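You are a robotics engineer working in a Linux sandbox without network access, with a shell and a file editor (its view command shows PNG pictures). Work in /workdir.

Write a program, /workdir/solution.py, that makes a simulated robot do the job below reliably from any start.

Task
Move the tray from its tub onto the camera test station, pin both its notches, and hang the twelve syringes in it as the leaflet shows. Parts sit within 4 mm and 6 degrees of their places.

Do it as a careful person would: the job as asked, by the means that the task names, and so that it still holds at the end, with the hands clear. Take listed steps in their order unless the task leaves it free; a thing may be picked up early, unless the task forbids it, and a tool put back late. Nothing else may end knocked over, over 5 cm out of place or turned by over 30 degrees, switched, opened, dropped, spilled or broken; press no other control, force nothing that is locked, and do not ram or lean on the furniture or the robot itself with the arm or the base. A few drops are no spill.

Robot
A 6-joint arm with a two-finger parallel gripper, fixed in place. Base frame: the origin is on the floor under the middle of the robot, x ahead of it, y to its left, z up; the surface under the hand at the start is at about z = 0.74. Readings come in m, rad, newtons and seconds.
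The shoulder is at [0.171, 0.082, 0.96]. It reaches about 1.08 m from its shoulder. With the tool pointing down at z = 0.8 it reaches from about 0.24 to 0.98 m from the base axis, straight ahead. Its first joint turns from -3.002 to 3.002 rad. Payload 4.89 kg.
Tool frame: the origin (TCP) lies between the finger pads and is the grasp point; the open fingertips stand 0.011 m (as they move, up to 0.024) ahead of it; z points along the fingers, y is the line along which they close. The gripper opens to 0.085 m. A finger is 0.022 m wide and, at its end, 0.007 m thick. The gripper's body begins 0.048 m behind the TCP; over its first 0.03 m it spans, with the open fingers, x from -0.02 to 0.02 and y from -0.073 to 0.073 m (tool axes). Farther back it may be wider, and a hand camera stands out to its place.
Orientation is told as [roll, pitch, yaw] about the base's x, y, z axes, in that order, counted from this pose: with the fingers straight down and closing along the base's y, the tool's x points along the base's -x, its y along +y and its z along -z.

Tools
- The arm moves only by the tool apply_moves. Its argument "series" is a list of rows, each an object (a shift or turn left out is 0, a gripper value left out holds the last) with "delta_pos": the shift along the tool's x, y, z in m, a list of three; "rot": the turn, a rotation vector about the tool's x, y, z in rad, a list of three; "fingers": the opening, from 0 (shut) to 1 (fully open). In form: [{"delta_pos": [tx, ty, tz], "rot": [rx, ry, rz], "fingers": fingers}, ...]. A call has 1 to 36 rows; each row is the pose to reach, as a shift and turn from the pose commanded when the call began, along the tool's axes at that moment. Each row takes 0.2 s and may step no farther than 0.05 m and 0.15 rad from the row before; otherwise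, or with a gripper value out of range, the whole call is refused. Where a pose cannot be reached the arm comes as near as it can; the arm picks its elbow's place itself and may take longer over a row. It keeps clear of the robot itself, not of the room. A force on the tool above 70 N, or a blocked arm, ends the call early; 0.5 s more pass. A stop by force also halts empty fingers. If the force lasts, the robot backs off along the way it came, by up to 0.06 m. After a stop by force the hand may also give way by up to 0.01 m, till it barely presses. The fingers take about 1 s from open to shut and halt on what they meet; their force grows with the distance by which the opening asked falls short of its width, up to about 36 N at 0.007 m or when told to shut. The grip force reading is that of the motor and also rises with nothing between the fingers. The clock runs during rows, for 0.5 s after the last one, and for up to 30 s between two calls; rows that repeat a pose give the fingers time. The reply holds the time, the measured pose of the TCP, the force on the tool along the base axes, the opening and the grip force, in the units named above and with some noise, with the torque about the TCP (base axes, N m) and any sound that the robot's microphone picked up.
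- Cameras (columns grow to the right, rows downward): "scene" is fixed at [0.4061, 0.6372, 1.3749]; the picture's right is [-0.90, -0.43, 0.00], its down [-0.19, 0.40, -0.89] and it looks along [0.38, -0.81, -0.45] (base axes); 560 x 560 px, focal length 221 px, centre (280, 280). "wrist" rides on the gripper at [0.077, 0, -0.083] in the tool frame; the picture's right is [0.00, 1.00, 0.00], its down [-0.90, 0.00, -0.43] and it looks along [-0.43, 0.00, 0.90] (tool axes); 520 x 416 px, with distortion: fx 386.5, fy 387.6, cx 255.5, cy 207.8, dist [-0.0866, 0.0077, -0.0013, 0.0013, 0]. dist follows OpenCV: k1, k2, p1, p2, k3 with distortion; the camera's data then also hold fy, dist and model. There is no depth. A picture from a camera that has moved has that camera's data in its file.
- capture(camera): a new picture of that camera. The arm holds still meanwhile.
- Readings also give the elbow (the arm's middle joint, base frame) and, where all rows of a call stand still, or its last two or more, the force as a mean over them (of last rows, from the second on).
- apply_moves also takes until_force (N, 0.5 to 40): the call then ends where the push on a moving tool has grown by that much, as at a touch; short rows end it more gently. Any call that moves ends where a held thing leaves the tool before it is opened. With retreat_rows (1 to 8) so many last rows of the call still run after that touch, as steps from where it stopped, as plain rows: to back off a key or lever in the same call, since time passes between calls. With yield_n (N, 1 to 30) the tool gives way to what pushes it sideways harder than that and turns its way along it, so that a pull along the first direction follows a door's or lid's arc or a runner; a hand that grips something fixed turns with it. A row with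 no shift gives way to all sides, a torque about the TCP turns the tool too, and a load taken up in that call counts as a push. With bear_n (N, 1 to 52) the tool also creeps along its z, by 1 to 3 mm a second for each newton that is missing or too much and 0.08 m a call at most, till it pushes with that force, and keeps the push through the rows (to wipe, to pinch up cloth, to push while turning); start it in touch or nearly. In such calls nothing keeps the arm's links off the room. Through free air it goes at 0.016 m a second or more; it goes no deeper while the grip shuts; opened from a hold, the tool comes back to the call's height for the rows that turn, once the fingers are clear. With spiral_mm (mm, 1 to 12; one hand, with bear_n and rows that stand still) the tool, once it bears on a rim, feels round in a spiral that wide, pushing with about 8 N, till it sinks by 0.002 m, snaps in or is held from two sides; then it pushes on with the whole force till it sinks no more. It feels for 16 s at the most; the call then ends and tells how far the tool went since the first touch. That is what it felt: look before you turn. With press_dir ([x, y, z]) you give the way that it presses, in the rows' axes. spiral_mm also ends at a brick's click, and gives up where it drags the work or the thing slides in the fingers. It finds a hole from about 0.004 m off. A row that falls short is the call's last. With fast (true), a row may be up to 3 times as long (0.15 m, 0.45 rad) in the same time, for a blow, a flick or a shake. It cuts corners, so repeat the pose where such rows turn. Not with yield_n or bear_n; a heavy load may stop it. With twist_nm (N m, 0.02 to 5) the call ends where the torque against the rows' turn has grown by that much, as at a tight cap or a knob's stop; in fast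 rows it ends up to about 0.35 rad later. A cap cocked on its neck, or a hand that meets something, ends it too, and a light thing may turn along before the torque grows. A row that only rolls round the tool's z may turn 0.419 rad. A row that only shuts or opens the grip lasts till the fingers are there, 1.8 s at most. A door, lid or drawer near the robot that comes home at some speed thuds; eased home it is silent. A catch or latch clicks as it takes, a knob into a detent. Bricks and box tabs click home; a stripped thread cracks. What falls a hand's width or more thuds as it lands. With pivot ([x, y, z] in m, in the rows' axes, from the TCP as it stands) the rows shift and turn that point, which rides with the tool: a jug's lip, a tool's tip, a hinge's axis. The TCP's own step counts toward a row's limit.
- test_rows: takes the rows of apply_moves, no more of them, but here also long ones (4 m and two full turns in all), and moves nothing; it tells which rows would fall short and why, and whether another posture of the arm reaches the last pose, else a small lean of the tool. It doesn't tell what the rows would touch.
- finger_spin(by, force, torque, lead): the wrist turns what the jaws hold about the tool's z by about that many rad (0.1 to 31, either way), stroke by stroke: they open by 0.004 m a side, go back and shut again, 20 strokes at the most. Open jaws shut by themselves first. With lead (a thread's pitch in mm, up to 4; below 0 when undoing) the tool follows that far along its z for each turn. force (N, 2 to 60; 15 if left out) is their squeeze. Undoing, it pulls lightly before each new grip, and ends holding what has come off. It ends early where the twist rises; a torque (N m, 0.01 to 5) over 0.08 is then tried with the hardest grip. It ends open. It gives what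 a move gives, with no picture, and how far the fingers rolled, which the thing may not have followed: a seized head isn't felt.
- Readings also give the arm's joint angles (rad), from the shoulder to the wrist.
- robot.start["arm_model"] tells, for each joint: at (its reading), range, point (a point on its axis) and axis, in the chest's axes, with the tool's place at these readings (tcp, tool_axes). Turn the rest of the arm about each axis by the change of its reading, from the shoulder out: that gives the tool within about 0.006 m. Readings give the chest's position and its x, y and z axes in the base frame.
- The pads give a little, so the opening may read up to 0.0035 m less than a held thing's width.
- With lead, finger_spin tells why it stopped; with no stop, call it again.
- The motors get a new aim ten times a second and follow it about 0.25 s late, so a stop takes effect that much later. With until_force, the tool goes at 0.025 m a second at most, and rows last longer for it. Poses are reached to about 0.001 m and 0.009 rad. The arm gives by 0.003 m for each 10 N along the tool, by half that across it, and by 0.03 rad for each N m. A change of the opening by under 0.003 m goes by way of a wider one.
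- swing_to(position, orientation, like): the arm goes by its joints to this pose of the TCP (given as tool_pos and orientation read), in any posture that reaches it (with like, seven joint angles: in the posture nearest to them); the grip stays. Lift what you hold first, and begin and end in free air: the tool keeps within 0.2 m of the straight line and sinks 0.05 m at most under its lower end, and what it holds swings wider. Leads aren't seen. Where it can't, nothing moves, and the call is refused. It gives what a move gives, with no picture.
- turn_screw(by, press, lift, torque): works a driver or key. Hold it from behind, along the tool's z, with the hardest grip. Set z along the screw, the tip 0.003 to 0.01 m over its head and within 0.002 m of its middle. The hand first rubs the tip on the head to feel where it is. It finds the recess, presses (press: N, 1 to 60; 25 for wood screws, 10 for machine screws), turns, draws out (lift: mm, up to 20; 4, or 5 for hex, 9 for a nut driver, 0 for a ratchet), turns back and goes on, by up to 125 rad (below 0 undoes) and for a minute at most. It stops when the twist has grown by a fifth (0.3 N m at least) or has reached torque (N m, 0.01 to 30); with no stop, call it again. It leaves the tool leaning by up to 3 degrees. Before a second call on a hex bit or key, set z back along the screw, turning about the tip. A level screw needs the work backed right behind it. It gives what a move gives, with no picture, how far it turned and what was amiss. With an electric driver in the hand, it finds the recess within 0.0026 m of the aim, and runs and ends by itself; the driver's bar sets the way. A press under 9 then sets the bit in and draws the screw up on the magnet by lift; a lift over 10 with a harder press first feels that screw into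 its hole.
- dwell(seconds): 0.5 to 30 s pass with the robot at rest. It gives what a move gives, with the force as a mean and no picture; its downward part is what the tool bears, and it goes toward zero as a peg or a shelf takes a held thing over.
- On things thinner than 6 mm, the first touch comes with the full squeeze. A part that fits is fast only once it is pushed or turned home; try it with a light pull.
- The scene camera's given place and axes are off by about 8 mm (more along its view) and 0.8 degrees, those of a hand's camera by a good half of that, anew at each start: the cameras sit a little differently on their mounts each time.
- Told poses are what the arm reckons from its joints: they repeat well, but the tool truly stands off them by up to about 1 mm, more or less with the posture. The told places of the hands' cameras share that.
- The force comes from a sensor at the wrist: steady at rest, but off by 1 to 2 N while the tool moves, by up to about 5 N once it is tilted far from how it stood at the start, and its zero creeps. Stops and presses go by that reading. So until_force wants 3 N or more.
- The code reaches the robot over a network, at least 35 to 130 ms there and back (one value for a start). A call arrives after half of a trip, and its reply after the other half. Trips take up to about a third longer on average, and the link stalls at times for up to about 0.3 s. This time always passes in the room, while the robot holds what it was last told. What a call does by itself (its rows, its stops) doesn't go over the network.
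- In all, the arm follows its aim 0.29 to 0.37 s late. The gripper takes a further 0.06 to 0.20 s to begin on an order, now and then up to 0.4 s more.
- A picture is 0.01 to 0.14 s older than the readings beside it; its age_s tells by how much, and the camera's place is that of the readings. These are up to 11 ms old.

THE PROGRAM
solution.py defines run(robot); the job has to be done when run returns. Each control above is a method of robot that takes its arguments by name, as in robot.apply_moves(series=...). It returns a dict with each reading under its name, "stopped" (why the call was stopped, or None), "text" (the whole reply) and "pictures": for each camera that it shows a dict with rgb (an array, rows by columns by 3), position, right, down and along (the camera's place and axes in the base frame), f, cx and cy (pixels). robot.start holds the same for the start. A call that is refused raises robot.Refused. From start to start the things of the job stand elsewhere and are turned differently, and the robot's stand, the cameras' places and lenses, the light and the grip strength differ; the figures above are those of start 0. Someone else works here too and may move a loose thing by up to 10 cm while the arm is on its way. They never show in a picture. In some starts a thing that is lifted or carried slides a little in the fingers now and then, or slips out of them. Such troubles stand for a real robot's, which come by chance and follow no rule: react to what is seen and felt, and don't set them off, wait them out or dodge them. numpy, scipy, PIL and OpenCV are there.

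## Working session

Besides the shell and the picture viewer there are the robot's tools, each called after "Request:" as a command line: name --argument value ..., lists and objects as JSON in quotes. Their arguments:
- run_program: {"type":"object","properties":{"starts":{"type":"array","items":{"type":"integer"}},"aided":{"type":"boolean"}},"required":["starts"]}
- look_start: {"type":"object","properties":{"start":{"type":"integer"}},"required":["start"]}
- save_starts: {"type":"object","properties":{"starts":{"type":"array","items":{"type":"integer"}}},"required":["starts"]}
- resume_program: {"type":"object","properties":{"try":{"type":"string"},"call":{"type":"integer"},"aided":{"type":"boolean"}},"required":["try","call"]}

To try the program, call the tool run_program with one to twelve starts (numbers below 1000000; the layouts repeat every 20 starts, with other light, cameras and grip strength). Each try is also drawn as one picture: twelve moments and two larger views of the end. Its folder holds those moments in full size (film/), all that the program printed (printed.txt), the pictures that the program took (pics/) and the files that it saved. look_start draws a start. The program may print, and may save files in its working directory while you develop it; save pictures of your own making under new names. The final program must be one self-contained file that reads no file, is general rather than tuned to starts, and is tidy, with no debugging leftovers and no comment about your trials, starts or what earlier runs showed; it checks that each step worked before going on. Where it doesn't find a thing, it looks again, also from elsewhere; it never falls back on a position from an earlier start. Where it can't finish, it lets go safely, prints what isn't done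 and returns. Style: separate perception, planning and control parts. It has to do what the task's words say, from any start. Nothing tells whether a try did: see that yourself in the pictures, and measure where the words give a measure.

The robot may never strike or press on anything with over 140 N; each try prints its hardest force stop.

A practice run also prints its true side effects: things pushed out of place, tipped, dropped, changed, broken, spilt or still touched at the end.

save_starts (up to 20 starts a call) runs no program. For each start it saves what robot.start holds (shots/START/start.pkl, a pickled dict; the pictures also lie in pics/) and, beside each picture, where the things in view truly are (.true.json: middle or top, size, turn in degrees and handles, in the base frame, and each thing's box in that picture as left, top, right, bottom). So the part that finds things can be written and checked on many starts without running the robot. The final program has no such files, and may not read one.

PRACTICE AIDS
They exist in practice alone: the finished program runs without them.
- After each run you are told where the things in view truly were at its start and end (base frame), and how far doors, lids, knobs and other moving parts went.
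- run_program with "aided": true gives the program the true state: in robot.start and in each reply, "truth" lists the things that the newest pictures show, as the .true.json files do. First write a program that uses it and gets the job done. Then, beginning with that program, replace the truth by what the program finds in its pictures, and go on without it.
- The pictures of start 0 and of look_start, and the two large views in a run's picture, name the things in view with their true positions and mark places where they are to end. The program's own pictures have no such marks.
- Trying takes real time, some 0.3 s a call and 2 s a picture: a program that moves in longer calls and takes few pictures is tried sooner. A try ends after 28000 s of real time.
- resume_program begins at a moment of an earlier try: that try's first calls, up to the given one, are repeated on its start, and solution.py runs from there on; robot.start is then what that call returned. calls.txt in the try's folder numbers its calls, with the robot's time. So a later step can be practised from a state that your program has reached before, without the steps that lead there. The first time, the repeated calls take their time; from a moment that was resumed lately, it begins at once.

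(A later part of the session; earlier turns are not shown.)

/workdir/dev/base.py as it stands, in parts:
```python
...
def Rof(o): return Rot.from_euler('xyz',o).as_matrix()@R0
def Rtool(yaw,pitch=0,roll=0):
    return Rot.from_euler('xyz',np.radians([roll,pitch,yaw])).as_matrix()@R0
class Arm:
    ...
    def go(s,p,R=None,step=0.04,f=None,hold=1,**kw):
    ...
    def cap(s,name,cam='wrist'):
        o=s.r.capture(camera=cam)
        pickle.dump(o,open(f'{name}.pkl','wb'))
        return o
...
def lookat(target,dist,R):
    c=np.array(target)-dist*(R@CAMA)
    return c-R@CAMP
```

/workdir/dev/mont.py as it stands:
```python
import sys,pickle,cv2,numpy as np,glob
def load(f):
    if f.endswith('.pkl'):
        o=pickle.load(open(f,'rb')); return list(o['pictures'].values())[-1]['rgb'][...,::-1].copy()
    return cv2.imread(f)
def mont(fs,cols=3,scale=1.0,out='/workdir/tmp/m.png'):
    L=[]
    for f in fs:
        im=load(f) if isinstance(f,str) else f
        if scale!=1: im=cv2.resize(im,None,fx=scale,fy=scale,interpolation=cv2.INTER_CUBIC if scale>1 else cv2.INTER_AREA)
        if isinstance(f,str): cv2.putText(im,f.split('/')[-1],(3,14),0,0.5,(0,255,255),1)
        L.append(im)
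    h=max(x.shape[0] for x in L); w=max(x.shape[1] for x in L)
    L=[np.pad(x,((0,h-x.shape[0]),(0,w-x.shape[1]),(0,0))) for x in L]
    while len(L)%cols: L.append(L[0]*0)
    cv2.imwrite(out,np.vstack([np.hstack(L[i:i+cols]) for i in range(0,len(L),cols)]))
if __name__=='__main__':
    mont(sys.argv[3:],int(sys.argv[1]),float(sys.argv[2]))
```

View /workdir/tmp/m.png

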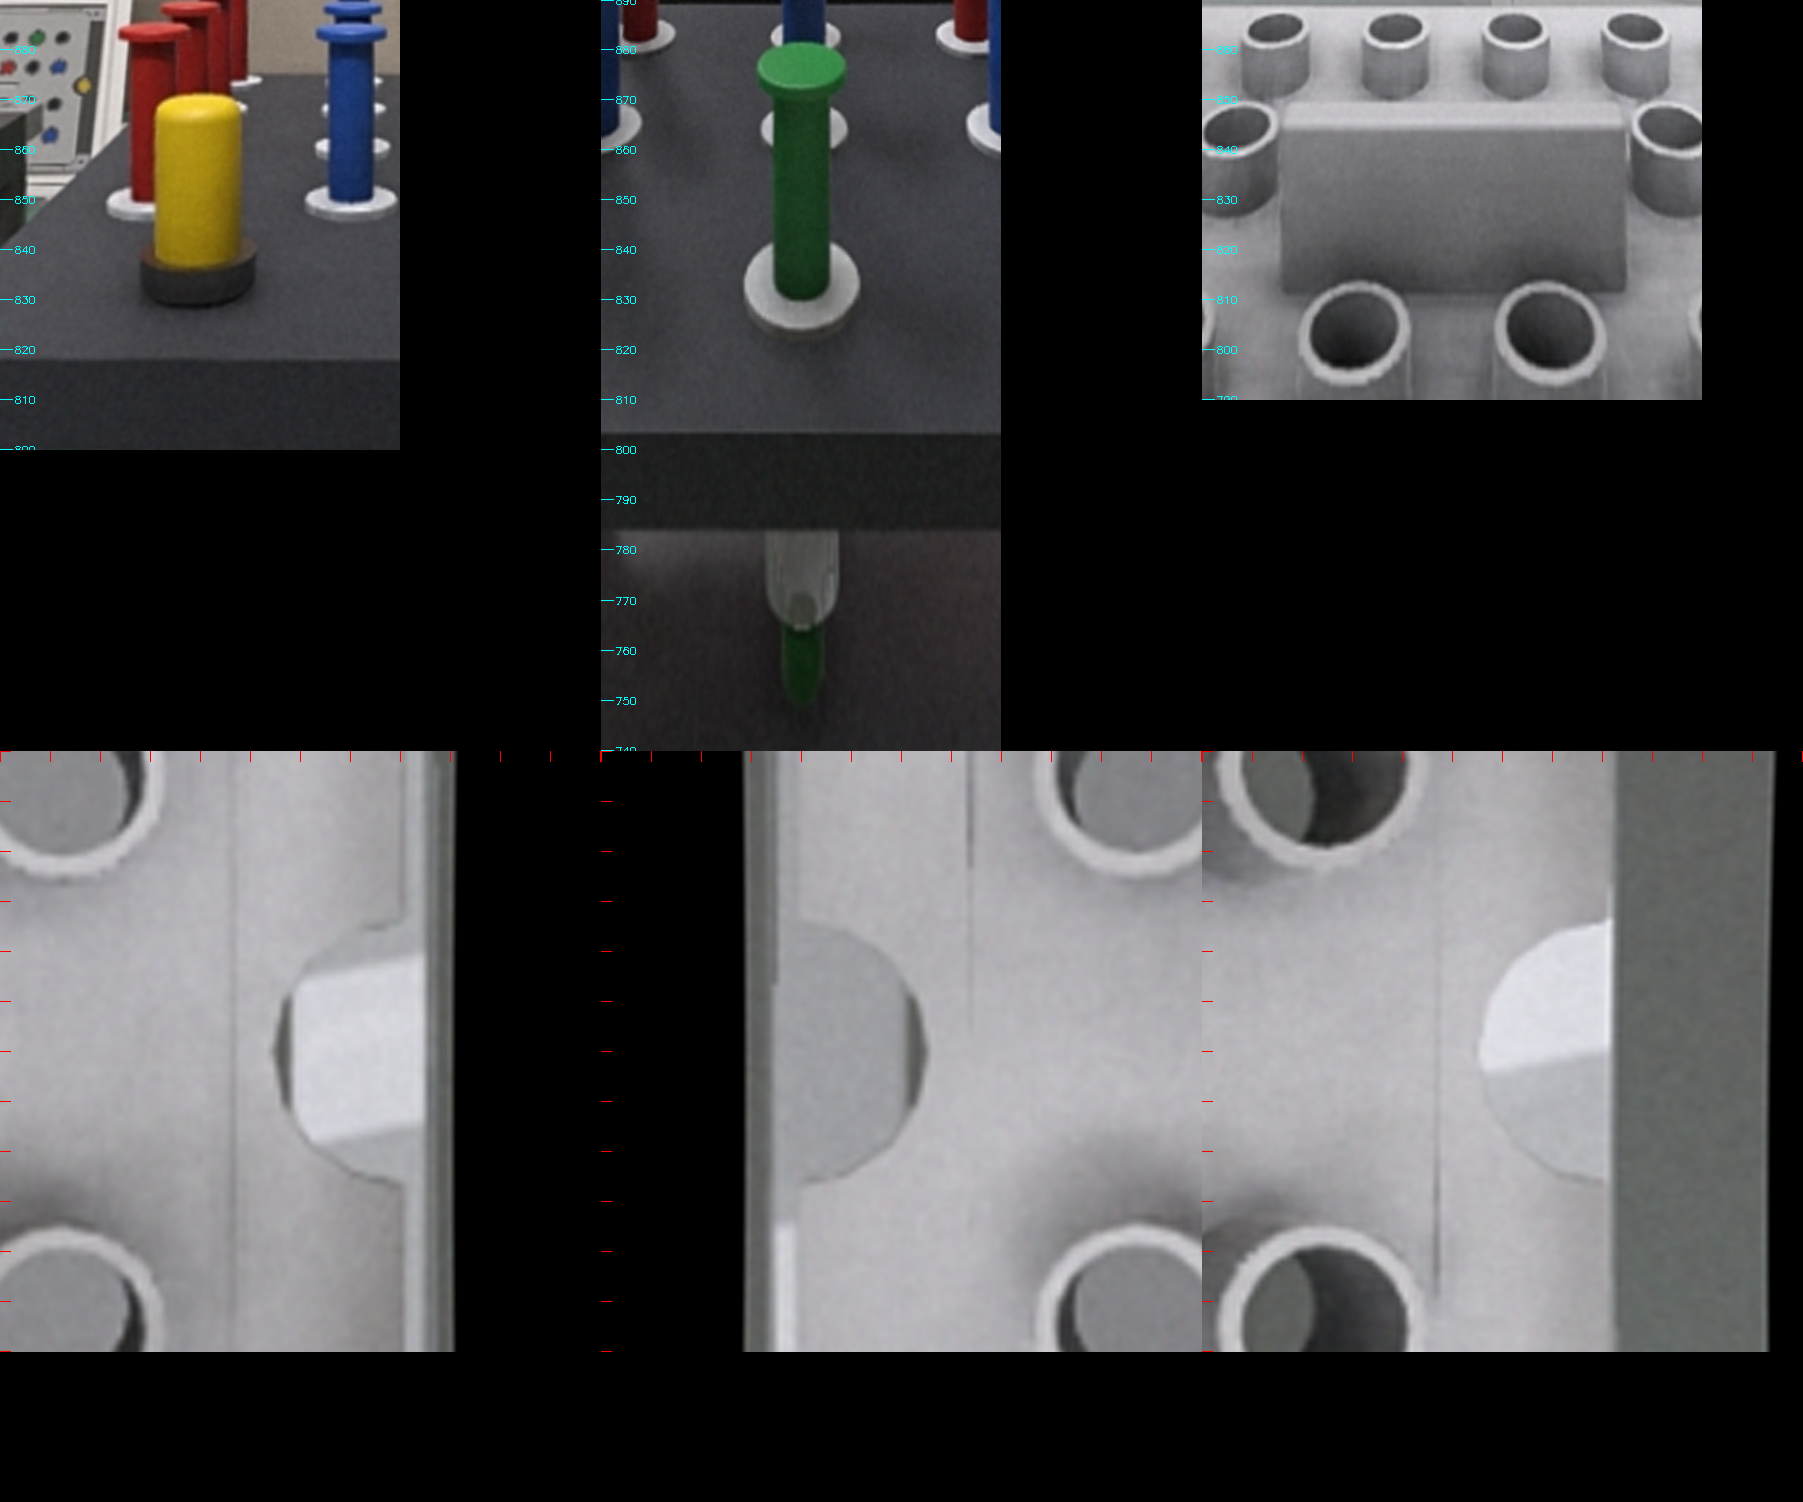

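```bash
cd /workdir; grep "^go" runs/004_start16/printed.txt | cut -c1-110 | awk 'NR%3==0' | head -20; cat dev/base.py > solution.py; cat >> solution.py <<'EOF'
def run(robot):
    a=Arm(robot); Z=np.array([0,0,1.])
    def fing(f,n=1):
        o=robot.apply_moves(series=[dict(fingers=f)]*n); print('fing',f,o['width'],o['finger_force'],o['force'],o['moment'],o['t'],np.round((np.array(o['tool_pos'])-a.p)*1000,1)); return o
    def tr(o,name):
        print([ (t['name'],t['centre'],t.get('yaw'),t.get('tilt')) for t in o['truth'] if name in t['name']])
    tray=np.array([0.6526,0.2089,0.0]); st=np.array([0.6,-0.1247,0])
    R=Rtool(79.1,-20)
    a.go(tray+Z*0.98,R,f=0.3)
    a.go(tray+Z*0.90,R); a.cap('a_pre')
    a.go(tray+Z*0.845,R,until_force=8); fing(0); a.cap('a_grip')
    a.go(tray+Z*0.91,R,step=0.01); o=a.cap('a_lift'); tr(o,'tray'); print(robot.dwell(seconds=1)['text'])
    R=Rtool(90,-20)
    a.go(st+Z*0.91,R,step=0.02); o=a.cap('a_over'); tr(o,'tray')
    a.go(st+Z*0.875,R,step=0.01); o=a.cap('a_low'); tr(o,'tray')
    o=a.go(st+Z*0.855,R,step=0.002,until_force=5); print(o['text'])
    fing(0.3); a.go(a.p+Z*0.08)
    R=Rtool(0)
    a.go(lookat(st+Z*0.84,0.3,Rtool(0,20)),Rtool(0,20)); o=a.cap('b_placed'); tr(o,'tray')
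    pin=np.array([0.49,-0.3647,0]); hole=st+np.array([0,-0.121,0])
    a.go(pin+Z*0.95,R,f=0.38); a.go(pin+Z*0.90); a.cap('c_pre')
    a.go(pin+Z*0.868,until_force=8); fing(0); a.cap('c_grip')
    a.go(pin+Z*0.95,step=0.02); o=a.cap('c_lift'); tr(o,'pin')
    a.go(hole+Z*0.95); a.go(hole+Z*0.895,step=0.02,hold=2);o=a.cap('c_over'); tr(o,'pin')
    o=a.go(hole+Z*0.856,step=0.002,until_force=6); print(o['text']); a.cap('c_in')
    fing(0.33); a.go(a.p+Z*0.06); o=a.cap('c_done'); tr(o,'pin')
    for k,(s,h,zg) in enumerate([([0.71,-0.3447,0],[0.068,0.085,0],0.872),([0.655,-0.3447,0],[0.026,-0.017,0],0.885)]):
        s=np.array(s); h=st+np.array(h); dz=zg-0.872
        a.go([a.p[0],a.p[1],0.94]); a.go(s+Z*0.94,R,f=0.38); a.go(s+Z*0.915); a.cap(f'd{k}_pre')
        a.go(s+Z*zg,until_force=8); fing(0); a.cap(f'd{k}_grip')
        a.go(s+Z*(1.02+dz),step=0.02); o=a.cap(f'd{k}_lift'); tr(o,'red')
        a.go(h+Z*(1.02+dz)); a.go(h+Z*(0.97+dz),step=0.02,hold=2);o=a.cap(f'd{k}_over'); tr(o,'red')
        o=a.go(h+Z*(0.879+dz),step=0.004,until_force=5); print(o['text']); a.cap(f'd{k}_in')
        fing(0.33); a.go(a.p+Z*0.06); o=a.cap(f'd{k}_done'); tr(o,'red')
EOF
```

```text
go [0.6847 0.2026 1.0122] err [-0.3 -0.2 -0. ] [-0.12 -0.06  0.05] F [-1.1, -0.2, 0.9] w 0.0853 stop None t 4.
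go [0.6507 0.2021 0.9757] err [-0.3 -0.5 -0. ] [-0.03  0.01  0.01] F [-1.3, 0.7, 0.8] w 0.0853 stop None t 10.
go [0.6533 0.2159 1.    ] err [-0.  -0.4  0.2] [ 0.2  -0.04  0.1 ] F [0.8, 0.4, 0.2] w 0.0853 stop None t 18.1
go [0.5737 0.2242 1.    ] err [-0.1 -0.   0.5] [-0.11 -0.02 -0.05] F [0.7, 0.1, 0.4] w 0.0853 stop None t 24.1
go [0.6851 0.2026 1.    ] err [ 0.2 -0.6  0.6] [-0.12 -0.05 -0.07] F [-1.5, -0.5, 0.6] w 0.0853 stop None t 29
go [ 0.6333 -0.125   1.0122] err [-0.3 -0.9  0.4] [0.   0.15 0.  ] F [-1.0, 0.1, 0.7] w 0.0853 stop None t 35.
go [ 0.6    -0.1347  1.    ] err [-0.2 -0.5  0.8] [-0.03 -0.    0.01] F [0.0, 0.3, 0.4] w 0.0853 stop None t 4
go [ 0.6    -0.1153  1.    ] err [-0.2 -0.8  0.4] [-0.11 -0.11  0.11] F [-0.3, -0.1, -0.1] w 0.0853 stop None 
go [ 0.6    -0.1153  1.    ] err [-0.2 -0.9  0.7] [ 0.08 -0.   -0.01] F [0.8, 0.4, -0.3] w 0.0853 stop None t 
go [ 0.4241 -0.125   1.    ] err [-0.4  0.1  0.9] [-0.09  0.11 -0.18] F [1.4, 0.3, -0.4] w 0.0853 stop None t 
go [ 0.6338 -0.005   1.    ] err [-0.1 -0.4  0.3] [ 0.   -0.02  0.  ] F [-1.3, -0.1, 0.6] w 0.0853 stop None t
go [ 0.6    -0.0091  1.    ] err [-0.2 -0.7  0.3] [-0.29 -0.11 -0.1 ] F [-0.2, 0.5, -0.6] w 0.0853 stop None t
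go [ 0.49  -0.067  1.   ] err [-0.9 -0.4  0.3] [-0.28 -0.11 -0.25] F [0.6, 0.2, -0.8] w 0.0853 stop None t 76.
go [ 0.6    -0.2366  0.9179] err [-0.7 -0.7  0.7] [-0.    0.17  0.22] F [0.4, 0.7, 0.1] w 0.0853 stop None t 8
go [ 0.6333 -0.395   1.0122] err [-0.3 -0.1  0.5] [-0.1  -0.08 -0.18] F [-1.2, 0.2, 0.2] w 0.0853 stop None t 
go [ 0.6    -0.4073  0.995 ] err [-0.2 -0.4  0.4] [-0.2   0.11 -0.01] F [0.1, 0.5, 0.0] w 0.0853 stop None t 9
go [ 0.6    -0.3827  1.    ] err [-0.7 -0.8  0.5] [-0.09  0.   -0.01] F [0.3, 0.1, -0.2] w 0.0853 stop None t 
go [ 0.4731 -0.395   1.    ] err [-0.2 -0.1  0.2] [0. 0. 0.] F [0.1, 0.5, 0.3] w 0.0853 stop None t 111.9 []
go [ 0.3843 -0.395   1.    ] err [-0.7 -0.6  1. ] [-0.18  0.12 -0.03] F [0.6, 0.4, 0.0] w 0.0853 stop None t 1
go [ 0.6    -0.5005  1.    ] err [-0.3  0.1  1.3] [-0.21  0.3   0.07] F [1.1, 0.8, -0.3] w 0.0853 stop None t 
```

Request:
run_program --starts '[16]' --aided true

```text
start 16: the program ran to its end; ended at 98 s after 68 calls; force stops 0; side effects: none; picture: runs/005_start16/film.png
truly, at the start (base frame, m): wide-bore test tray middle [0.652, 0.209, 0.826], turned -101.0 degrees; locating pin middle [0.49, -0.365, 0.841], turned 90.0 degrees; red test syringe middle [0.71, -0.345, 0.815], turned 90.0 degrees; red test syringe middle [0.655, -0.345, 0.815], turned 90.0 degrees; red test syringe middle [0.6, -0.345, 0.815], turned 90.0 degrees; red test syringe middle [0.545, -0.345, 0.815], turned 90.0 degrees; blue test syringe middle [0.71, -0.395, 0.815], turned 90.0 degrees; test tray tub middle [0.652, 0.209, 0.788], turned -101.0 degrees
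truly, at the end (base frame, m): wide-bore test tray middle [0.6, -0.125, 0.845], turned -90.0 degrees; locating pin middle [0.6, -0.245, 0.834], turned 90.0 degrees; locating pin middle [0.49, -0.425, 0.841], turned 90.0 degrees; red test syringe middle [0.668, -0.04, 0.827], turned 90.0 degrees; red test syringe middle [0.626, -0.141, 0.827], turned 90.0 degrees; red test syringe middle [0.6, -0.345, 0.815], turned 90.0 degrees; red test syringe middle [0.545, -0.345, 0.815], turned 90.0 degrees; blue test syringe middle [0.655, -0.395, 0.815], turned 90.0 degrees; leaflet middle [0.933, -0.046, 0.873], turned -87.0 degrees; test tray tub middle [0.652, 0.209, 0.788], turned -101.0 degrees
0175 stop None t 85.4 []
[('red test syringe', [0.668, -0.04, 0.827], 90.0, 0), ('red test syringe', [0.655, -0.344, 0.964], 90.0, 0), ('red test syringe', [0.6, -0.345, 0.815], 90.0, 0), ('red test syringe', [0.545, -0.345, 0.815], 90.0, 0)]
go [ 0.626  -0.1417  1.033 ] err [-0.4  0.5 -0.3] [-0.11  0.   -0.11] F [-0.1, -0.4, -0.8] w 0.0175 stop None t 87.7 []
go [ 0.626  -0.1417  0.983 ] err [-0.3  0.5  0.2] [-0.11  0.   -0.11] F [0.1, 0.4, 0.3] w 0.0175 stop None t 89.4 []
[('red test syringe', [0.668, -0.04, 0.827], 90.0, 0), ('red test syringe', [0.626, -0.142, 0.913], 90.0, 0), ('red test syringe', [0.6, -0.345, 0.815], 90.0, 0), ('red test syringe', [0.545, -0.345, 0.815], 90.0, 0)]
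go [ 0.626  -0.1417  0.892 ] err [0. 0. 5.] [-0.11  0.   -0.23] F [0.3, 0.1, 1.2] w 0.0175 stop stopped in row 24: the force on the tool changed by as much as was asked; the commanded pose now lies on the row's line, as far along as the tool got t 94.9 []
t: 94.9
tool_pos: [0.626, -0.1417, 0.897]
orientation: [-0.002, 0.0, -0.004]
force: [0.3, 0.1, 1.2]
moment: [-0.05, 0.03, 0.01]
width: 0.0175
finger_force: 29.9
joint angles: [-0.476, 0.346, 0.0, 1.824, 2.169, 1.573, -0.473]
elbow: [0.1911, -0.0599, 1.36]
joints allow a turn about the tool's z of: [3.491, -2.443]
chest position: [0.0, 0.0001, 0.9599]
chest axes: [[1.0, 0.0, 0.0], [0.0, 1.0, 0.0], [0.0, 0.0, 1.0]]
stopped in row 24: the force on the tool changed by as much as was asked; the commanded pose now lies on the row's line, as far along as the tool got
t: 94.9
tool_pos: [0.626, -0.1417, 0.897]
orientation: [-0.002, 0.0, -0.004]
force: [0.3, 0.1, 1.2]
moment: [-0.05, 0.03, 0.01]
width: 0.0175
finger_force: 29.9
joint angles: [-0.476, 0.346, 0.0, 1.824, 2.169, 1.573, -0.473]
elbow: [0.1911, -0.0599, 1.36]
joints allow a turn about the tool's z of: [3.491, -2.443]
chest position: [0.0, 0.0001, 0.9599]
chest axes: [[1.0, 0.0, 0.0], [0.0, 1.0, 0.0], [0.0, 0.0, 1.0]]
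stopped in row 24: the force on the tool changed by as much as was asked; the commanded pose now lies on the row's line, as far along as the tool got
fing 0.33 0.0281 0.1 [0.3, 0.4, 0.0] [-0.06, 0.06, 0.02] 96.4 [-0.1  0.1  0. ]
go [ 0.626  -0.1417  0.957 ] err [ 0.1  0.1 -0. ] [0.   0.   0.11] F [0.4, 0.1, -0.7] w 0.0281 stop None t 97.7 []
[('red test syringe', [0.668, -0.04, 0.827], 90.0, 0), ('red test syringe', [0.626, -0.141, 0.827], 90.0, 0), ('red test syringe', [0.6, -0.345, 0.815], 90.0, 0), ('red test syringe', [0.545, -0.345, 0.815], 90.0, 0)]
```

```bash
cd /workdir/runs/005_start16; grep -E "^(go|fing |\[|force|moment)" printed.txt | cut -c1-170 | head -70; python3 ../../dev/mont.py 4 0.92 a_pre.pkl a_grip.pkl a_lift.pkl a_over.pkl a_low.pkl b_placed.pkl c_pre.pkl c_grip.pkl c_lift.pkl c_over.pkl c_in.pkl c_done.pkl d0_pre.pkl d0_grip.pkl d0_lift.pkl d0_over.pkl d0_in.pkl d1_lift.pkl d1_over.pkl d1_done.pkl
```

```text
go [0.6526 0.2089 0.98  ] err [ 0.3 -0.3 -0.1] [-0.04 -0.21 -0.17] F [1.0, 0.5, 0.5] w 0.0257 stop None t 3.3 []
go [0.6526 0.2089 0.9   ] err [-0.4 -0.2  0.2] [-0.12  0.02 -0.2 ] F [1.5, -0.4, -0.3] w 0.0257 stop None t 4.7 []
go [0.6526 0.2089 0.845 ] err [-0.3 -0.7  0.2] [-0.   0.  -0.2] F [1.2, 0.1, 1.8] w 0.0257 stop None t 7.9 []
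fing 0 0.0081 29.9 [0.6, 0.3, -0.4] [-0.1, 0.15, 0.06] 9.5 [-0.4 -0.9 -0.1]
go [0.6526 0.2089 0.91  ] err [-0.4 -0.4  0.2] [ 0.02  0.11 -0.16] F [1.2, 0.0, -2.3] w 0.0081 stop None t 11.9 []
[('wide-bore test tray', [0.652, 0.209, 0.891], -101.0, 0), ('test tray tub', [0.652, 0.209, 0.788], -101.0, 0), ('tray sensor', [0.695, 0.64, 0.793], 90.0, 0)]
force: [1.4, 0.1, -2.0]
moment: [-0.01, 0.22, 0.04]
go [ 0.6    -0.1247  0.91  ] err [-0.8 -0.2  0.2] [-0.12  0.16 -0.04] F [1.2, 0.3, -1.5] w 0.0081 stop None t 18.0 []
[('wide-bore test tray', [0.599, -0.124, 0.891], -90.0, 0), ('test tray tub', [0.652, 0.209, 0.788], -101.0, 0)]
go [ 0.6    -0.1247  0.875 ] err [-0.5  0.  -0.2] [-0.23  0.11 -0.06] F [1.2, 0.0, -1.4] w 0.0081 stop None t 19.9 []
[('wide-bore test tray', [0.6, -0.124, 0.856], -90.0, 0), ('test tray tub', [0.652, 0.209, 0.788], -101.0, 0)]
go [ 0.6    -0.1247  0.855 ] err [-0.5 -0.7  8.9] [-0.    0.11 -0.06] F [1.8, 0.5, -0.2] w 0.0081 stop stopped in row 9: the force on the tool changed by as much as was a
force: [1.8, 0.5, -0.2]
moment: [0.05, 0.28, 0.07]
force: [1.8, 0.5, -0.2]
moment: [0.05, 0.28, 0.07]
fing 0.3 0.0251 0.0 [0.8, 0.3, 0.7] [-0.05, 0.15, 0.05] 23.7 [ 0.  -0.1  0.3]
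go [ 0.5995 -0.1254  0.9439] err [0.1 0.  0. ] [-0.11 -0.11  0.08] F [1.5, 0.6, -0.4] w 0.0251 stop None t 25.0 []
go [ 0.6164 -0.1247  1.0344] err [-0.4 -0.2  0.5] [-0.11 -0.12 -0.08] F [-1.2, -0.1, 0.0] w 0.0251 stop None t 29.0 []
[('wide-bore test tray', [0.6, -0.125, 0.845], -90.0, 0), ('test tray tub', [0.652, 0.209, 0.788], -101.0, 0)]
go [ 0.49   -0.3647  0.95  ] err [ 0.   0.  -0.6] [ 0.17 -0.   -0.11] F [0.2, 0.2, -0.3] w 0.0324 stop None t 31.6 []
go [ 0.49   -0.3647  0.9   ] err [0.3 0.3 0.3] [ 0.17  0.11 -0.11] F [-0.2, 0.1, 0.2] w 0.0324 stop None t 33.0 []
go [ 0.49   -0.3647  0.868 ] err [0.5 0.  0. ] [ 0.17  0.11 -0.11] F [0.1, 0.1, 0.5] w 0.0324 stop None t 35.3 []
fing 0 0.0167 29.8 [0.1, 0.0, 0.8] [0.03, 0.03, 0.01] 36.9 [0.5 0.  0.1]
go [ 0.49   -0.3647  0.95  ] err [0.2 0.2 0. ] [ 0.17  0.11 -0.11] F [-0.1, 0.4, -1.4] w 0.0167 stop None t 38.9 []
[('locating pin', [0.49, -0.364, 0.923], 90.0, 0), ('locating pin', [0.49, -0.425, 0.841], 90.0, 0)]
go [ 0.6    -0.2457  0.95  ] err [ 0.3  0.3 -0.2] [ 0.17  0.11 -0.11] F [0.4, -0.1, -0.1] w 0.0167 stop None t 41.0 []
go [ 0.6    -0.2457  0.895 ] err [0.2 0.1 0.1] [ 0.17  0.11 -0.11] F [0.1, 0.7, -0.4] w 0.0167 stop None t 42.7 []
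[('locating pin', [0.6, -0.245, 0.868], 90.0, 0)]
go [ 0.6    -0.2457  0.856 ] err [ 0.5 -0.3  5.1] [ 0.17  0.11 -0.11] F [-0.3, 0.3, 0.2] w 0.0167 stop stopped in row 21: the force on the tool changed by as much as was 
force: [-0.3, 0.3, 0.2]
moment: [-0.04, -0.02, 0.02]
force: [-0.3, 0.3, 0.2]
moment: [-0.04, -0.02, 0.02]
fing 0.33 0.0284 0.1 [0.2, 0.6, 0.2] [-0.06, 0.06, 0.02] 49.0 [0. 0. 0.]
go [ 0.6005 -0.246   0.9211] err [ 0.3  0.3 -0.1] [-0.06  0.    0.  ] F [-0.4, -0.1, -0.1] w 0.0284 stop None t 50.4 []
[('locating pin', [0.6, -0.245, 0.834], 90.0, 0)]
go [ 0.6005 -0.246   0.94  ] err [ 0.1  0.1 -0.2] [0. 0. 0.] F [0.6, 0.0, -0.7] w 0.0284 stop None t 51.6 []
go [ 0.71   -0.3447  0.94  ] err [ 0.3  0.2 -0.1] [ 0.17  0.17 -0.11] F [-0.4, 0.6, 0.2] w 0.0324 stop None t 53.4 []
go [ 0.71   -0.3447  0.915 ] err [ 0.3  0.1 -0.2] [ 0.17  0.11 -0.11] F [0.2, 0.1, 0.2] w 0.0324 stop None t 54.5 []
go [ 0.71   -0.3447  0.872 ] err [ 0.4  0.3 -0.4] [ 0.17  0.11 -0.11] F [0.4, 0.4, 0.2] w 0.0324 stop None t 57.3 []
fing 0 0.0173 30.0 [-0.1, 0.2, 0.6] [-0.02, 0.03, 0.02] 58.6 [ 0.4  0.3 -0.3]
go [ 0.71   -0.3447  1.02  ] err [0.1 0.2 0.1] [ 0.17  0.11 -0.11] F [0.2, -0.1, -0.6] w 0.0173 stop None t 61.3 []
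[('red test syringe', [0.71, -0.344, 0.963], 90.0, 0), ('red test syringe', [0.655, -0.345, 0.815], 90.0, 0), ('red test syringe', [0.6, -0.345, 0.815], 90.0, 0), ('red t
go [ 0.668  -0.0397  1.02  ] err [ 0.4  0.  -0.7] [ 0.17  0.11 -0.11] F [0.2, 0.1, -0.1] w 0.0173 stop None t 64.0 []
go [ 0.668  -0.0397  0.97  ] err [ 0.5 -0.1 -0.3] [ 0.17  0.11 -0.11] F [-0.4, 0.4, 0.6] w 0.0173 stop None t 65.7 []
[('red test syringe', [0.668, -0.04, 0.913], 90.0, 0), ('red test syringe', [0.655, -0.345, 0.815], 90.0, 0), ('red test syringe', [0.6, -0.345, 0.815], 90.0, 0), ('red t
go [ 0.668  -0.0397  0.879 ] err [ 0.8 -0.2  5.1] [ 0.17  0.11 -0.11] F [0.4, 0.2, 0.1] w 0.0173 stop stopped in row 24: the force on the tool changed by as much as was a
force: [0.4, 0.2, 0.1]
moment: [-0.02, 0.06, 0.04]
force: [0.4, 0.2, 0.1]
moment: [-0.02, 0.06, 0.04]
fing 0.33 0.0281 0.1 [0.1, 0.7, -0.4] [-0.09, 0.03, 0.04] 72.7 [0.  0.1 0. ]
go [ 0.6688 -0.0399  0.9441] err [-0.3  0.2  0.2] [-0.06  0.    0.  ] F [-0.3, 0.0, -0.9] w 0.0281 stop None t 74.0 []
[('red test syringe', [0.668, -0.04, 0.827], 90.0, 0), ('red test syringe', [0.655, -0.345, 0.815], 90.0, 0), ('red test syringe', [0.6, -0.345, 0.815], 90.0, 0), ('red t
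go [ 0.6688 -0.0399  0.94  ] err [-0.1  0.2  0. ] [0. 0. 0.] F [0.3, -0.3, 0.5] w 0.0281 stop None t 75.3 []
go [ 0.655  -0.3447  0.94  ] err [-0.5 -0.1  0. ] [ 0.17  0.11 -0.17] F [-0.1, 0.4, 0.0] w 0.0327 stop None t 78.0 []
go [ 0.655  -0.3447  0.915 ] err [-0.4  0.  -0.4] [ 0.17  0.11 -0.11] F [0.0, 0.2, 0.3] w 0.0327 stop None t 79.1 []
go [ 0.655  -0.3447  0.885 ] err [-0.3 -0.4  0. ] [ 0.17  0.11 -0.11] F [0.0, -0.2, 1.1] w 0.0327 stop None t 81.4 []
fing 0 0.0175 30.0 [-0.2, -0.2, 1.3] [0.05, 0.02, 0.0] 82.7 [-0.3 -0.3  0.1]
go [ 0.655  -0.3447  1.033 ] err [-0.4  0.6  0.5] [ 0.17  0.11 -0.11] F [0.4, 1.0, -0.8] w 0.0175 stop None t 85.4 []
[('red test syringe', [0.668, -0.04, 0.827], 90.0, 0), ('red test syringe', [0.655, -0.344, 0.964], 90.0, 0), ('red test syringe', [0.6, -0.345, 0.815], 90.0, 0), ('red t
go [ 0.626  -0.1417  1.033 ] err [-0.4  0.5 -0.3] [-0.11  0.   -0.11] F [-0.1, -0.4, -0.8] w 0.0175 stop None t 87.7 []
go [ 0.626  -0.1417  0.983 ] err [-0.3  0.5  0.2] [-0.11  0.   -0.11] F [0.1, 0.4, 0.3] w 0.0175 stop None t 89.4 []
[('red test syringe', [0.668, -0.04, 0.827], 90.0, 0), ('red test syringe', [0.626, -0.142, 0.913], 90.0, 0), ('red test syringe', [0.6, -0.345, 0.815], 90.0, 0), ('red t
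go [ 0.626  -0.1417  0.892 ] err [0. 0. 5.] [-0.11  0.   -0.23] F [0.3, 0.1, 1.2] w 0.0175 stop stopped in row 24: the force on the tool changed by as much as was asked; 
force: [0.3, 0.1, 1.2]
moment: [-0.05, 0.03, 0.01]
force: [0.3, 0.1, 1.2]
```

View /workdir/tmp/m.png

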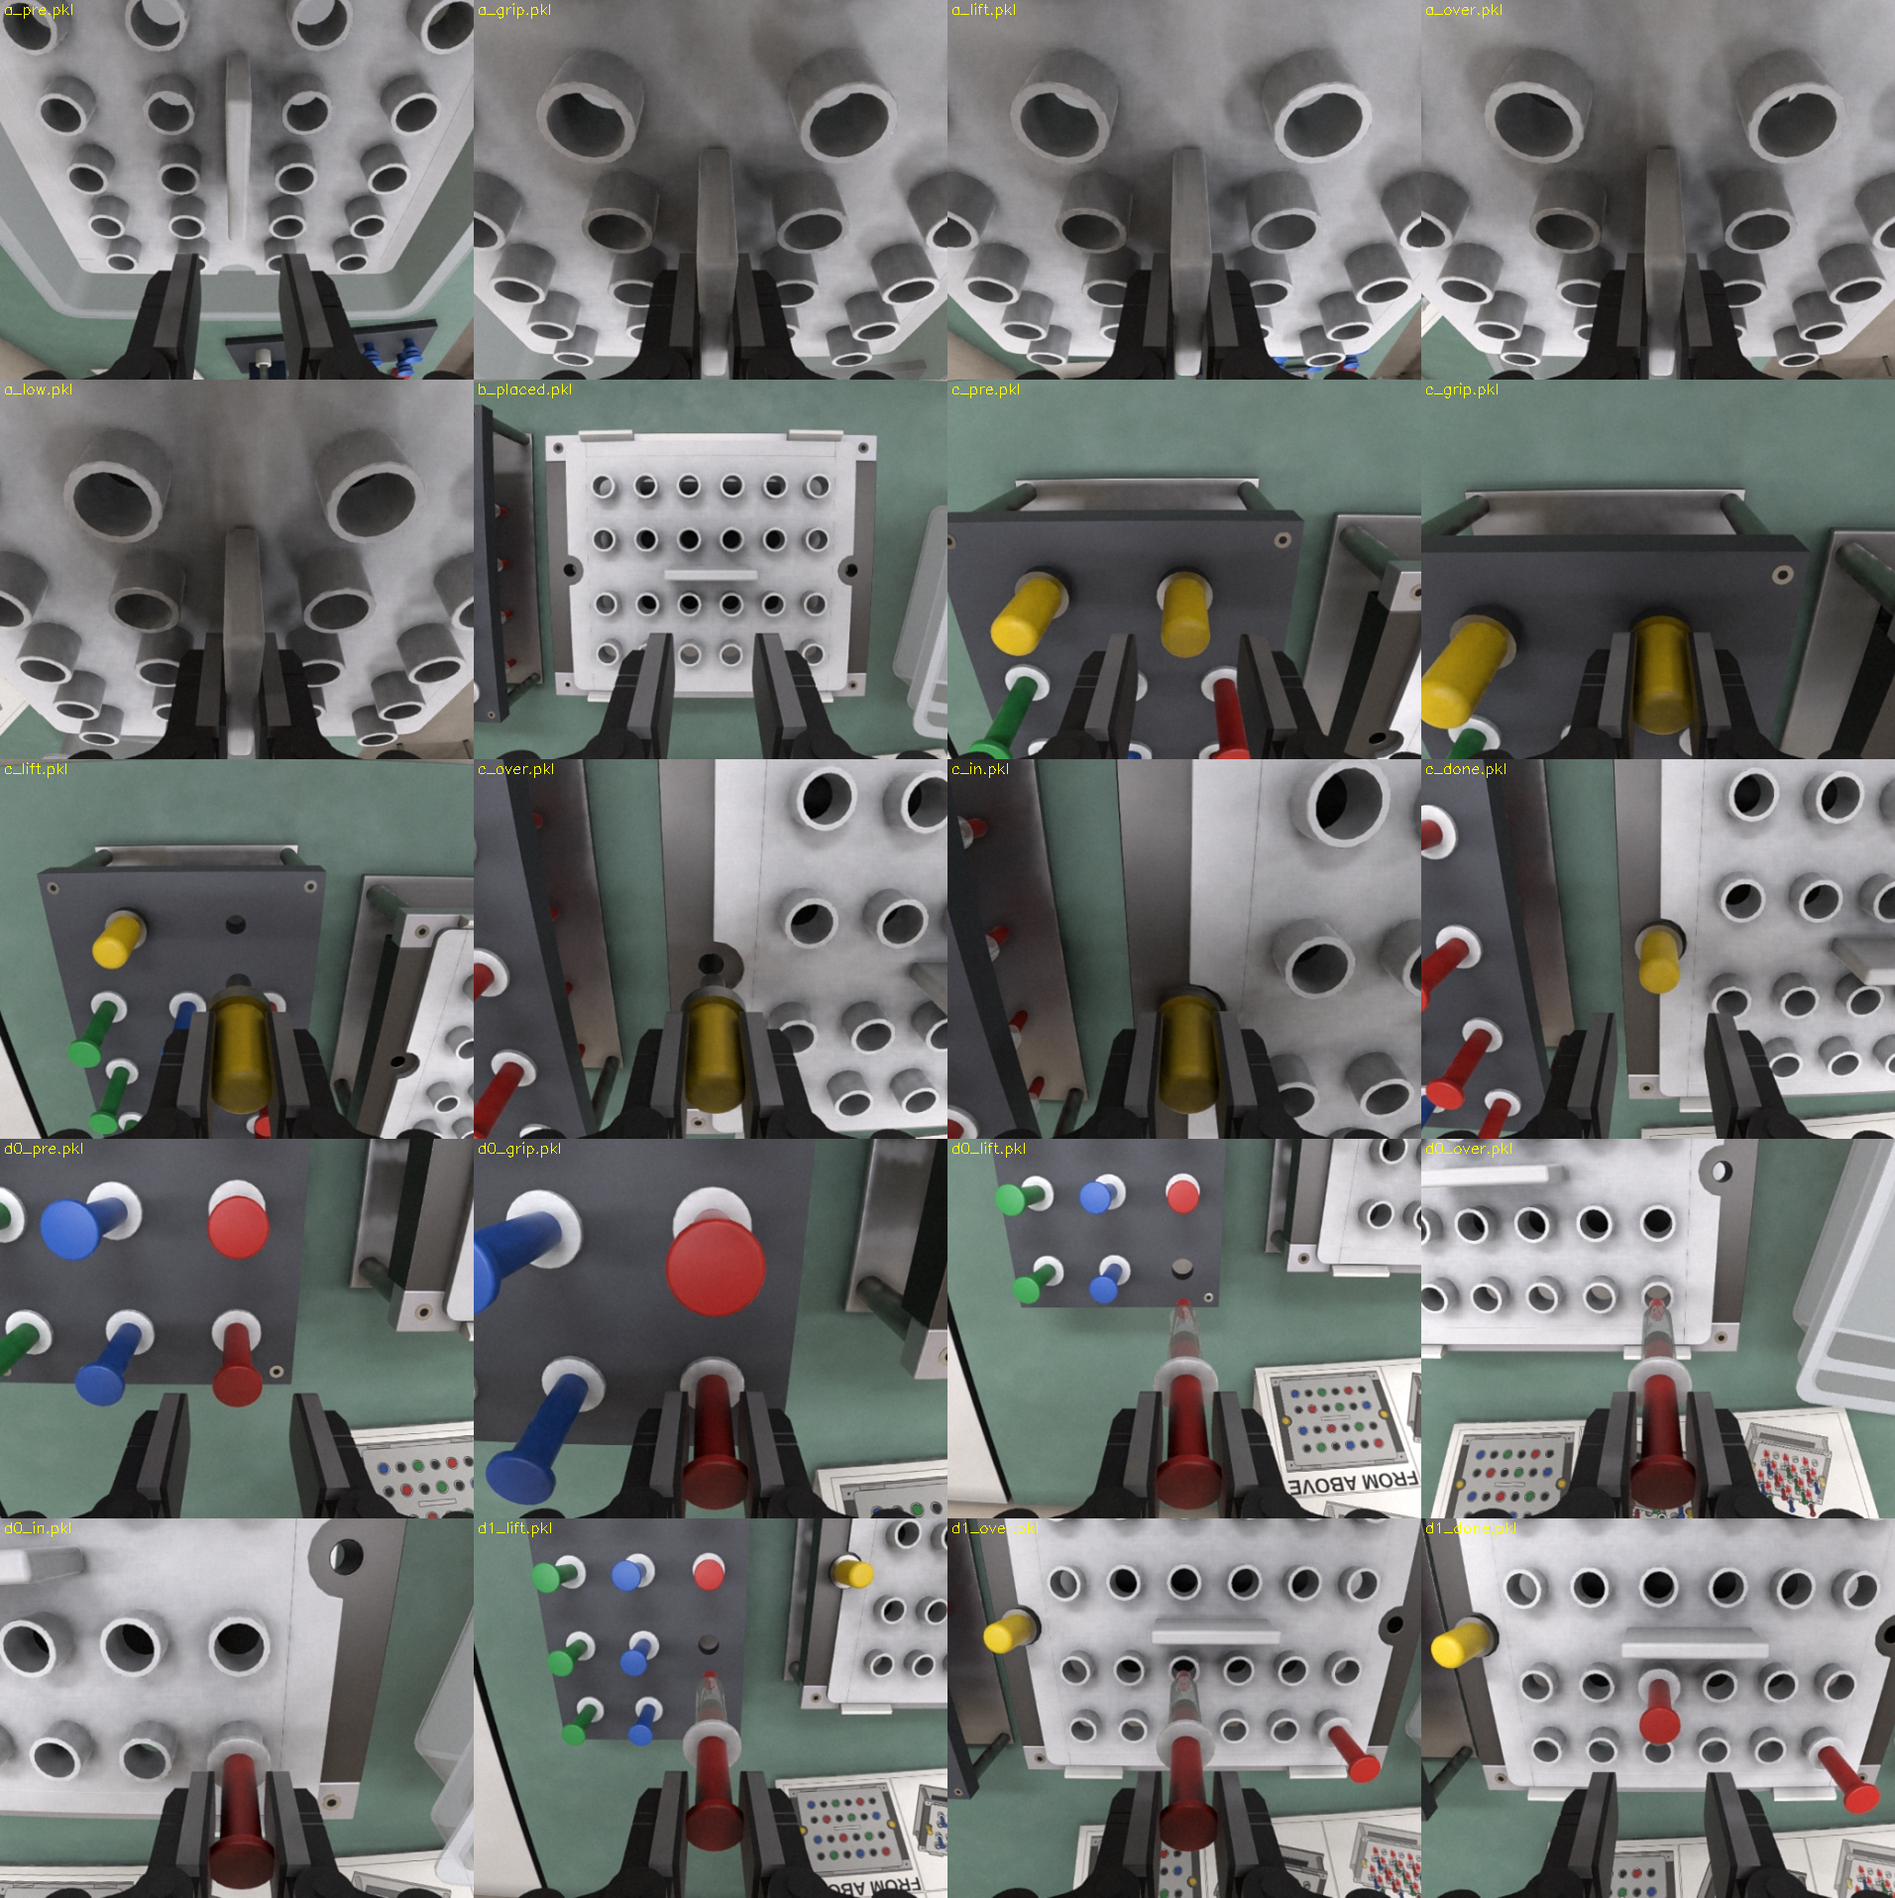

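```bash
cd /workdir; cat > dev/kin.py <<'EOF'
import numpy as np,pickle,json,sys
sys.path.insert(0,'/workdir/dev')
from base import *
class Kin:
    def __init__(s,start):
        m=start['arm_model']; s.j=[i for i,a in enumerate(m['axis']) if np.linalg.norm(a)>0.5]
        C=np.array(start['chest axes']).T; o=np.array(start['chest position'])
        s.at=np.array(m['at'])[s.j]; s.rng=np.array(m['range'])[s.j]
        s.pt=np.array(m['point'])[s.j]@C.T+o; s.ax=np.array(m['axis'])[s.j]@C.T; s.ax/=np.linalg.norm(s.ax,axis=1)[:,None]
        s.tcp=C@m['tcp']+o; s.R=Rof(start['orientation'])
    def fk(s,q):
        R=np.eye(3); t=np.zeros(3); P=[];A=[]
        for i in range(6):
            P.append(R@s.pt[i]+t); A.append(R@s.ax[i])
            Ri=Rot.from_rotvec(s.ax[i]*(q[i]-s.at[i])).as_matrix()
            t=t+R@(s.pt[i]-Ri@s.pt[i]); R=R@Ri
        p=R@s.tcp+t; P=np.array(P);A=np.array(A)
        return p,R@s.R,np.vstack([np.cross(A,p-P).T,A.T]),P
    def ik(s,p,R,q):
        q=np.array(q)
        for _ in range(80):
            pp,RR,J,_=s.fk(q); e=np.r_[p-pp,0.3*Rot.from_matrix(R@RR.T).as_rotvec()]; J[3:]*=0.3
            if np.linalg.norm(e)<2e-4: return q
            d=J.T@np.linalg.solve(J@J.T+1e-4*np.eye(6),e); q=np.clip(q+d*min(1,0.3/np.abs(d).max()),*s.rng.T)
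        return None
if __name__=='__main__':
  for i in range(20):
    st=pickle.load(open(f'/workdir/shots/{i}/start.pkl','rb')); k=Kin(st)
    t=[x for x in json.load(open(f'/workdir/shots/{i}/pics/000_scene.true.json'))['things'] if 'wide' in x['name']][0]
    out=[]
    for tilt in range(0,60,5):
        R=Rtool(t['yaw']+180,-tilt)
        q=k.ik(np.array([*t['centre'][:2],0.90]),R,k.at)
        q2=k.ik(np.array([*t['centre'][:2],0.845]),R,k.at)
        if q is not None and q2 is not None: out.append((tilt,round(q[2],2),round(q2[2],2)))
    print(i,t['centre'],t['yaw']+180,[(a,float(b),float(c)) for a,b,c in out[:5]])
EOF
python3 dev/kin.py; python3 - <<'EOF'
import sys; sys.path.insert(0,'/workdir/dev')
from mont import *
L=[]
for i in (1,4,6,16):
    im=load(f'/workdir/shots/{i}/pics/000_wrist.png'); L.append(im)
c=[L[0][280:416,150:330],L[1][300:416,200:380],L[2][140:300,0:130],L[3][270:416,40:220]]
s=[load(f'/workdir/shots/{i}/pics/000_scene.png') for i in (3,19,10,16)]
c+=[s[0][180:300,280:400],s[1][90:290,110:290],s[2][150:290,160:300],s[3][150:290,270:410]]
mont([cv2.resize(x,None,fx=480/max(x.shape),fy=480/max(x.shape),interpolation=cv2.INTER_CUBIC) for x in c],4)
EOF
```

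```text
0 [1.042, 0.114, 0.826] 29.0 [(25, 0.4, 0.47), (30, 0.57, 0.61), (35, 0.68, 0.72), (40, 0.77, 0.79), (45, 0.84, 0.85)]
1 [0.946, 0.162, 0.826] 75.0 [(0, 0.24, 0.4), (5, 0.39, 0.51), (10, 0.49, 0.59), (15, 0.58, 0.66), (20, 0.65, 0.72)]
2 [0.98, -0.095, 0.826] 45.0 [(10, 0.31, 0.44), (15, 0.48, 0.57), (20, 0.6, 0.67), (25, 0.7, 0.75), (30, 0.78, 0.82)]
3 [0.974, 0.125, 0.826] 30.0 [(5, 0.22, 0.38), (10, 0.5, 0.59), (15, 0.67, 0.73), (20, 0.8, 0.85), (25, 0.91, 0.95)]
4 [0.925, 0.099, 0.826] 48.0 [(0, 0.59, 0.68), (5, 0.72, 0.79), (10, 0.83, 0.89), (15, 0.92, 0.97), (20, 1.0, 1.05)]
5 [0.988, 0.048, 0.826] 48.0 [(10, 0.29, 0.43), (15, 0.49, 0.57), (20, 0.62, 0.68), (25, 0.72, 0.77), (30, 0.81, 0.85)]
6 [0.877, 0.065, 0.826] 37.0 [(0, 0.92, 0.99), (5, 1.02, 1.08), (10, 1.11, 1.16), (15, 1.2, 1.24), (20, 1.27, 1.31)]
7 [1.053, 0.119, 0.826] 35.0 [(25, 0.05, 0.26), (30, 0.4, 0.46), (35, 0.55, 0.59), (40, 0.65, 0.67), (45, 0.73, 0.74)]
8 [0.909, 0.071, 0.826] 57.0 [(0, 0.73, 0.8), (5, 0.82, 0.89), (10, 0.9, 0.96), (15, 0.97, 1.02), (20, 1.03, 1.08)]
9 [0.897, 0.03, 0.826] 52.0 [(0, 0.82, 0.89), (5, 0.91, 0.97), (10, 0.98, 1.04), (15, 1.05, 1.1), (20, 1.12, 1.16)]
10 [0.943, 0.118, 0.826] 36.0 [(0, 0.39, 0.51), (5, 0.59, 0.67), (10, 0.74, 0.8), (15, 0.86, 0.91), (20, 0.96, 1.0)]
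11 [1.036, -0.08, 0.826] 40.0 [(25, 0.18, 0.32), (30, 0.4, 0.47), (35, 0.53, 0.58), (40, 0.62, 0.66), (45, 0.69, 0.72)]
12 [0.95, 0.086, 0.826] 36.0 [(0, 0.35, 0.48), (5, 0.56, 0.65), (10, 0.71, 0.78), (15, 0.83, 0.89), (20, 0.93, 0.98)]
13 [1.021, 0.01, 0.826] 36.0 [(20, 0.4, 0.49), (25, 0.57, 0.63), (30, 0.68, 0.73), (35, 0.78, 0.81), (40, 0.85, 0.87)]
14 [1.057, 0.082, 0.826] 48.0 [(35, 0.3, 0.38), (40, 0.45, 0.49), (45, 0.54, 0.57), (50, 0.61, 0.62), (55, 0.65, 0.65)]
15 [0.986, 0.047, 0.826] 37.0 [(10, 0.4, 0.51), (15, 0.58, 0.65), (20, 0.71, 0.77), (25, 0.82, 0.86), (30, 0.91, 0.94)]
16 [0.652, 0.209, 0.826] 79.0 [(0, 1.68, 1.74), (5, 1.72, 1.77), (10, 1.76, 1.81), (15, 1.79, 1.84), (20, 1.82, 1.87)]
17 [0.907, -0.054, 0.826] 27.0 [(0, 0.75, 0.82), (5, 0.87, 0.93), (10, 0.98, 1.03), (15, 1.07, 1.12), (20, 1.15, 1.19)]
18 [0.951, 0.112, 0.826] 41.0 [(0, 0.28, 0.43), (5, 0.51, 0.61), (10, 0.67, 0.74), (15, 0.79, 0.85), (20, 0.89, 0.94)]
19 [0.939, 0.004, 0.826] 67.0 [(0, 0.52, 0.61), (5, 0.6, 0.68), (10, 0.66, 0.74), (15, 0.72, 0.79), (20, 0.77, 0.84)]
```

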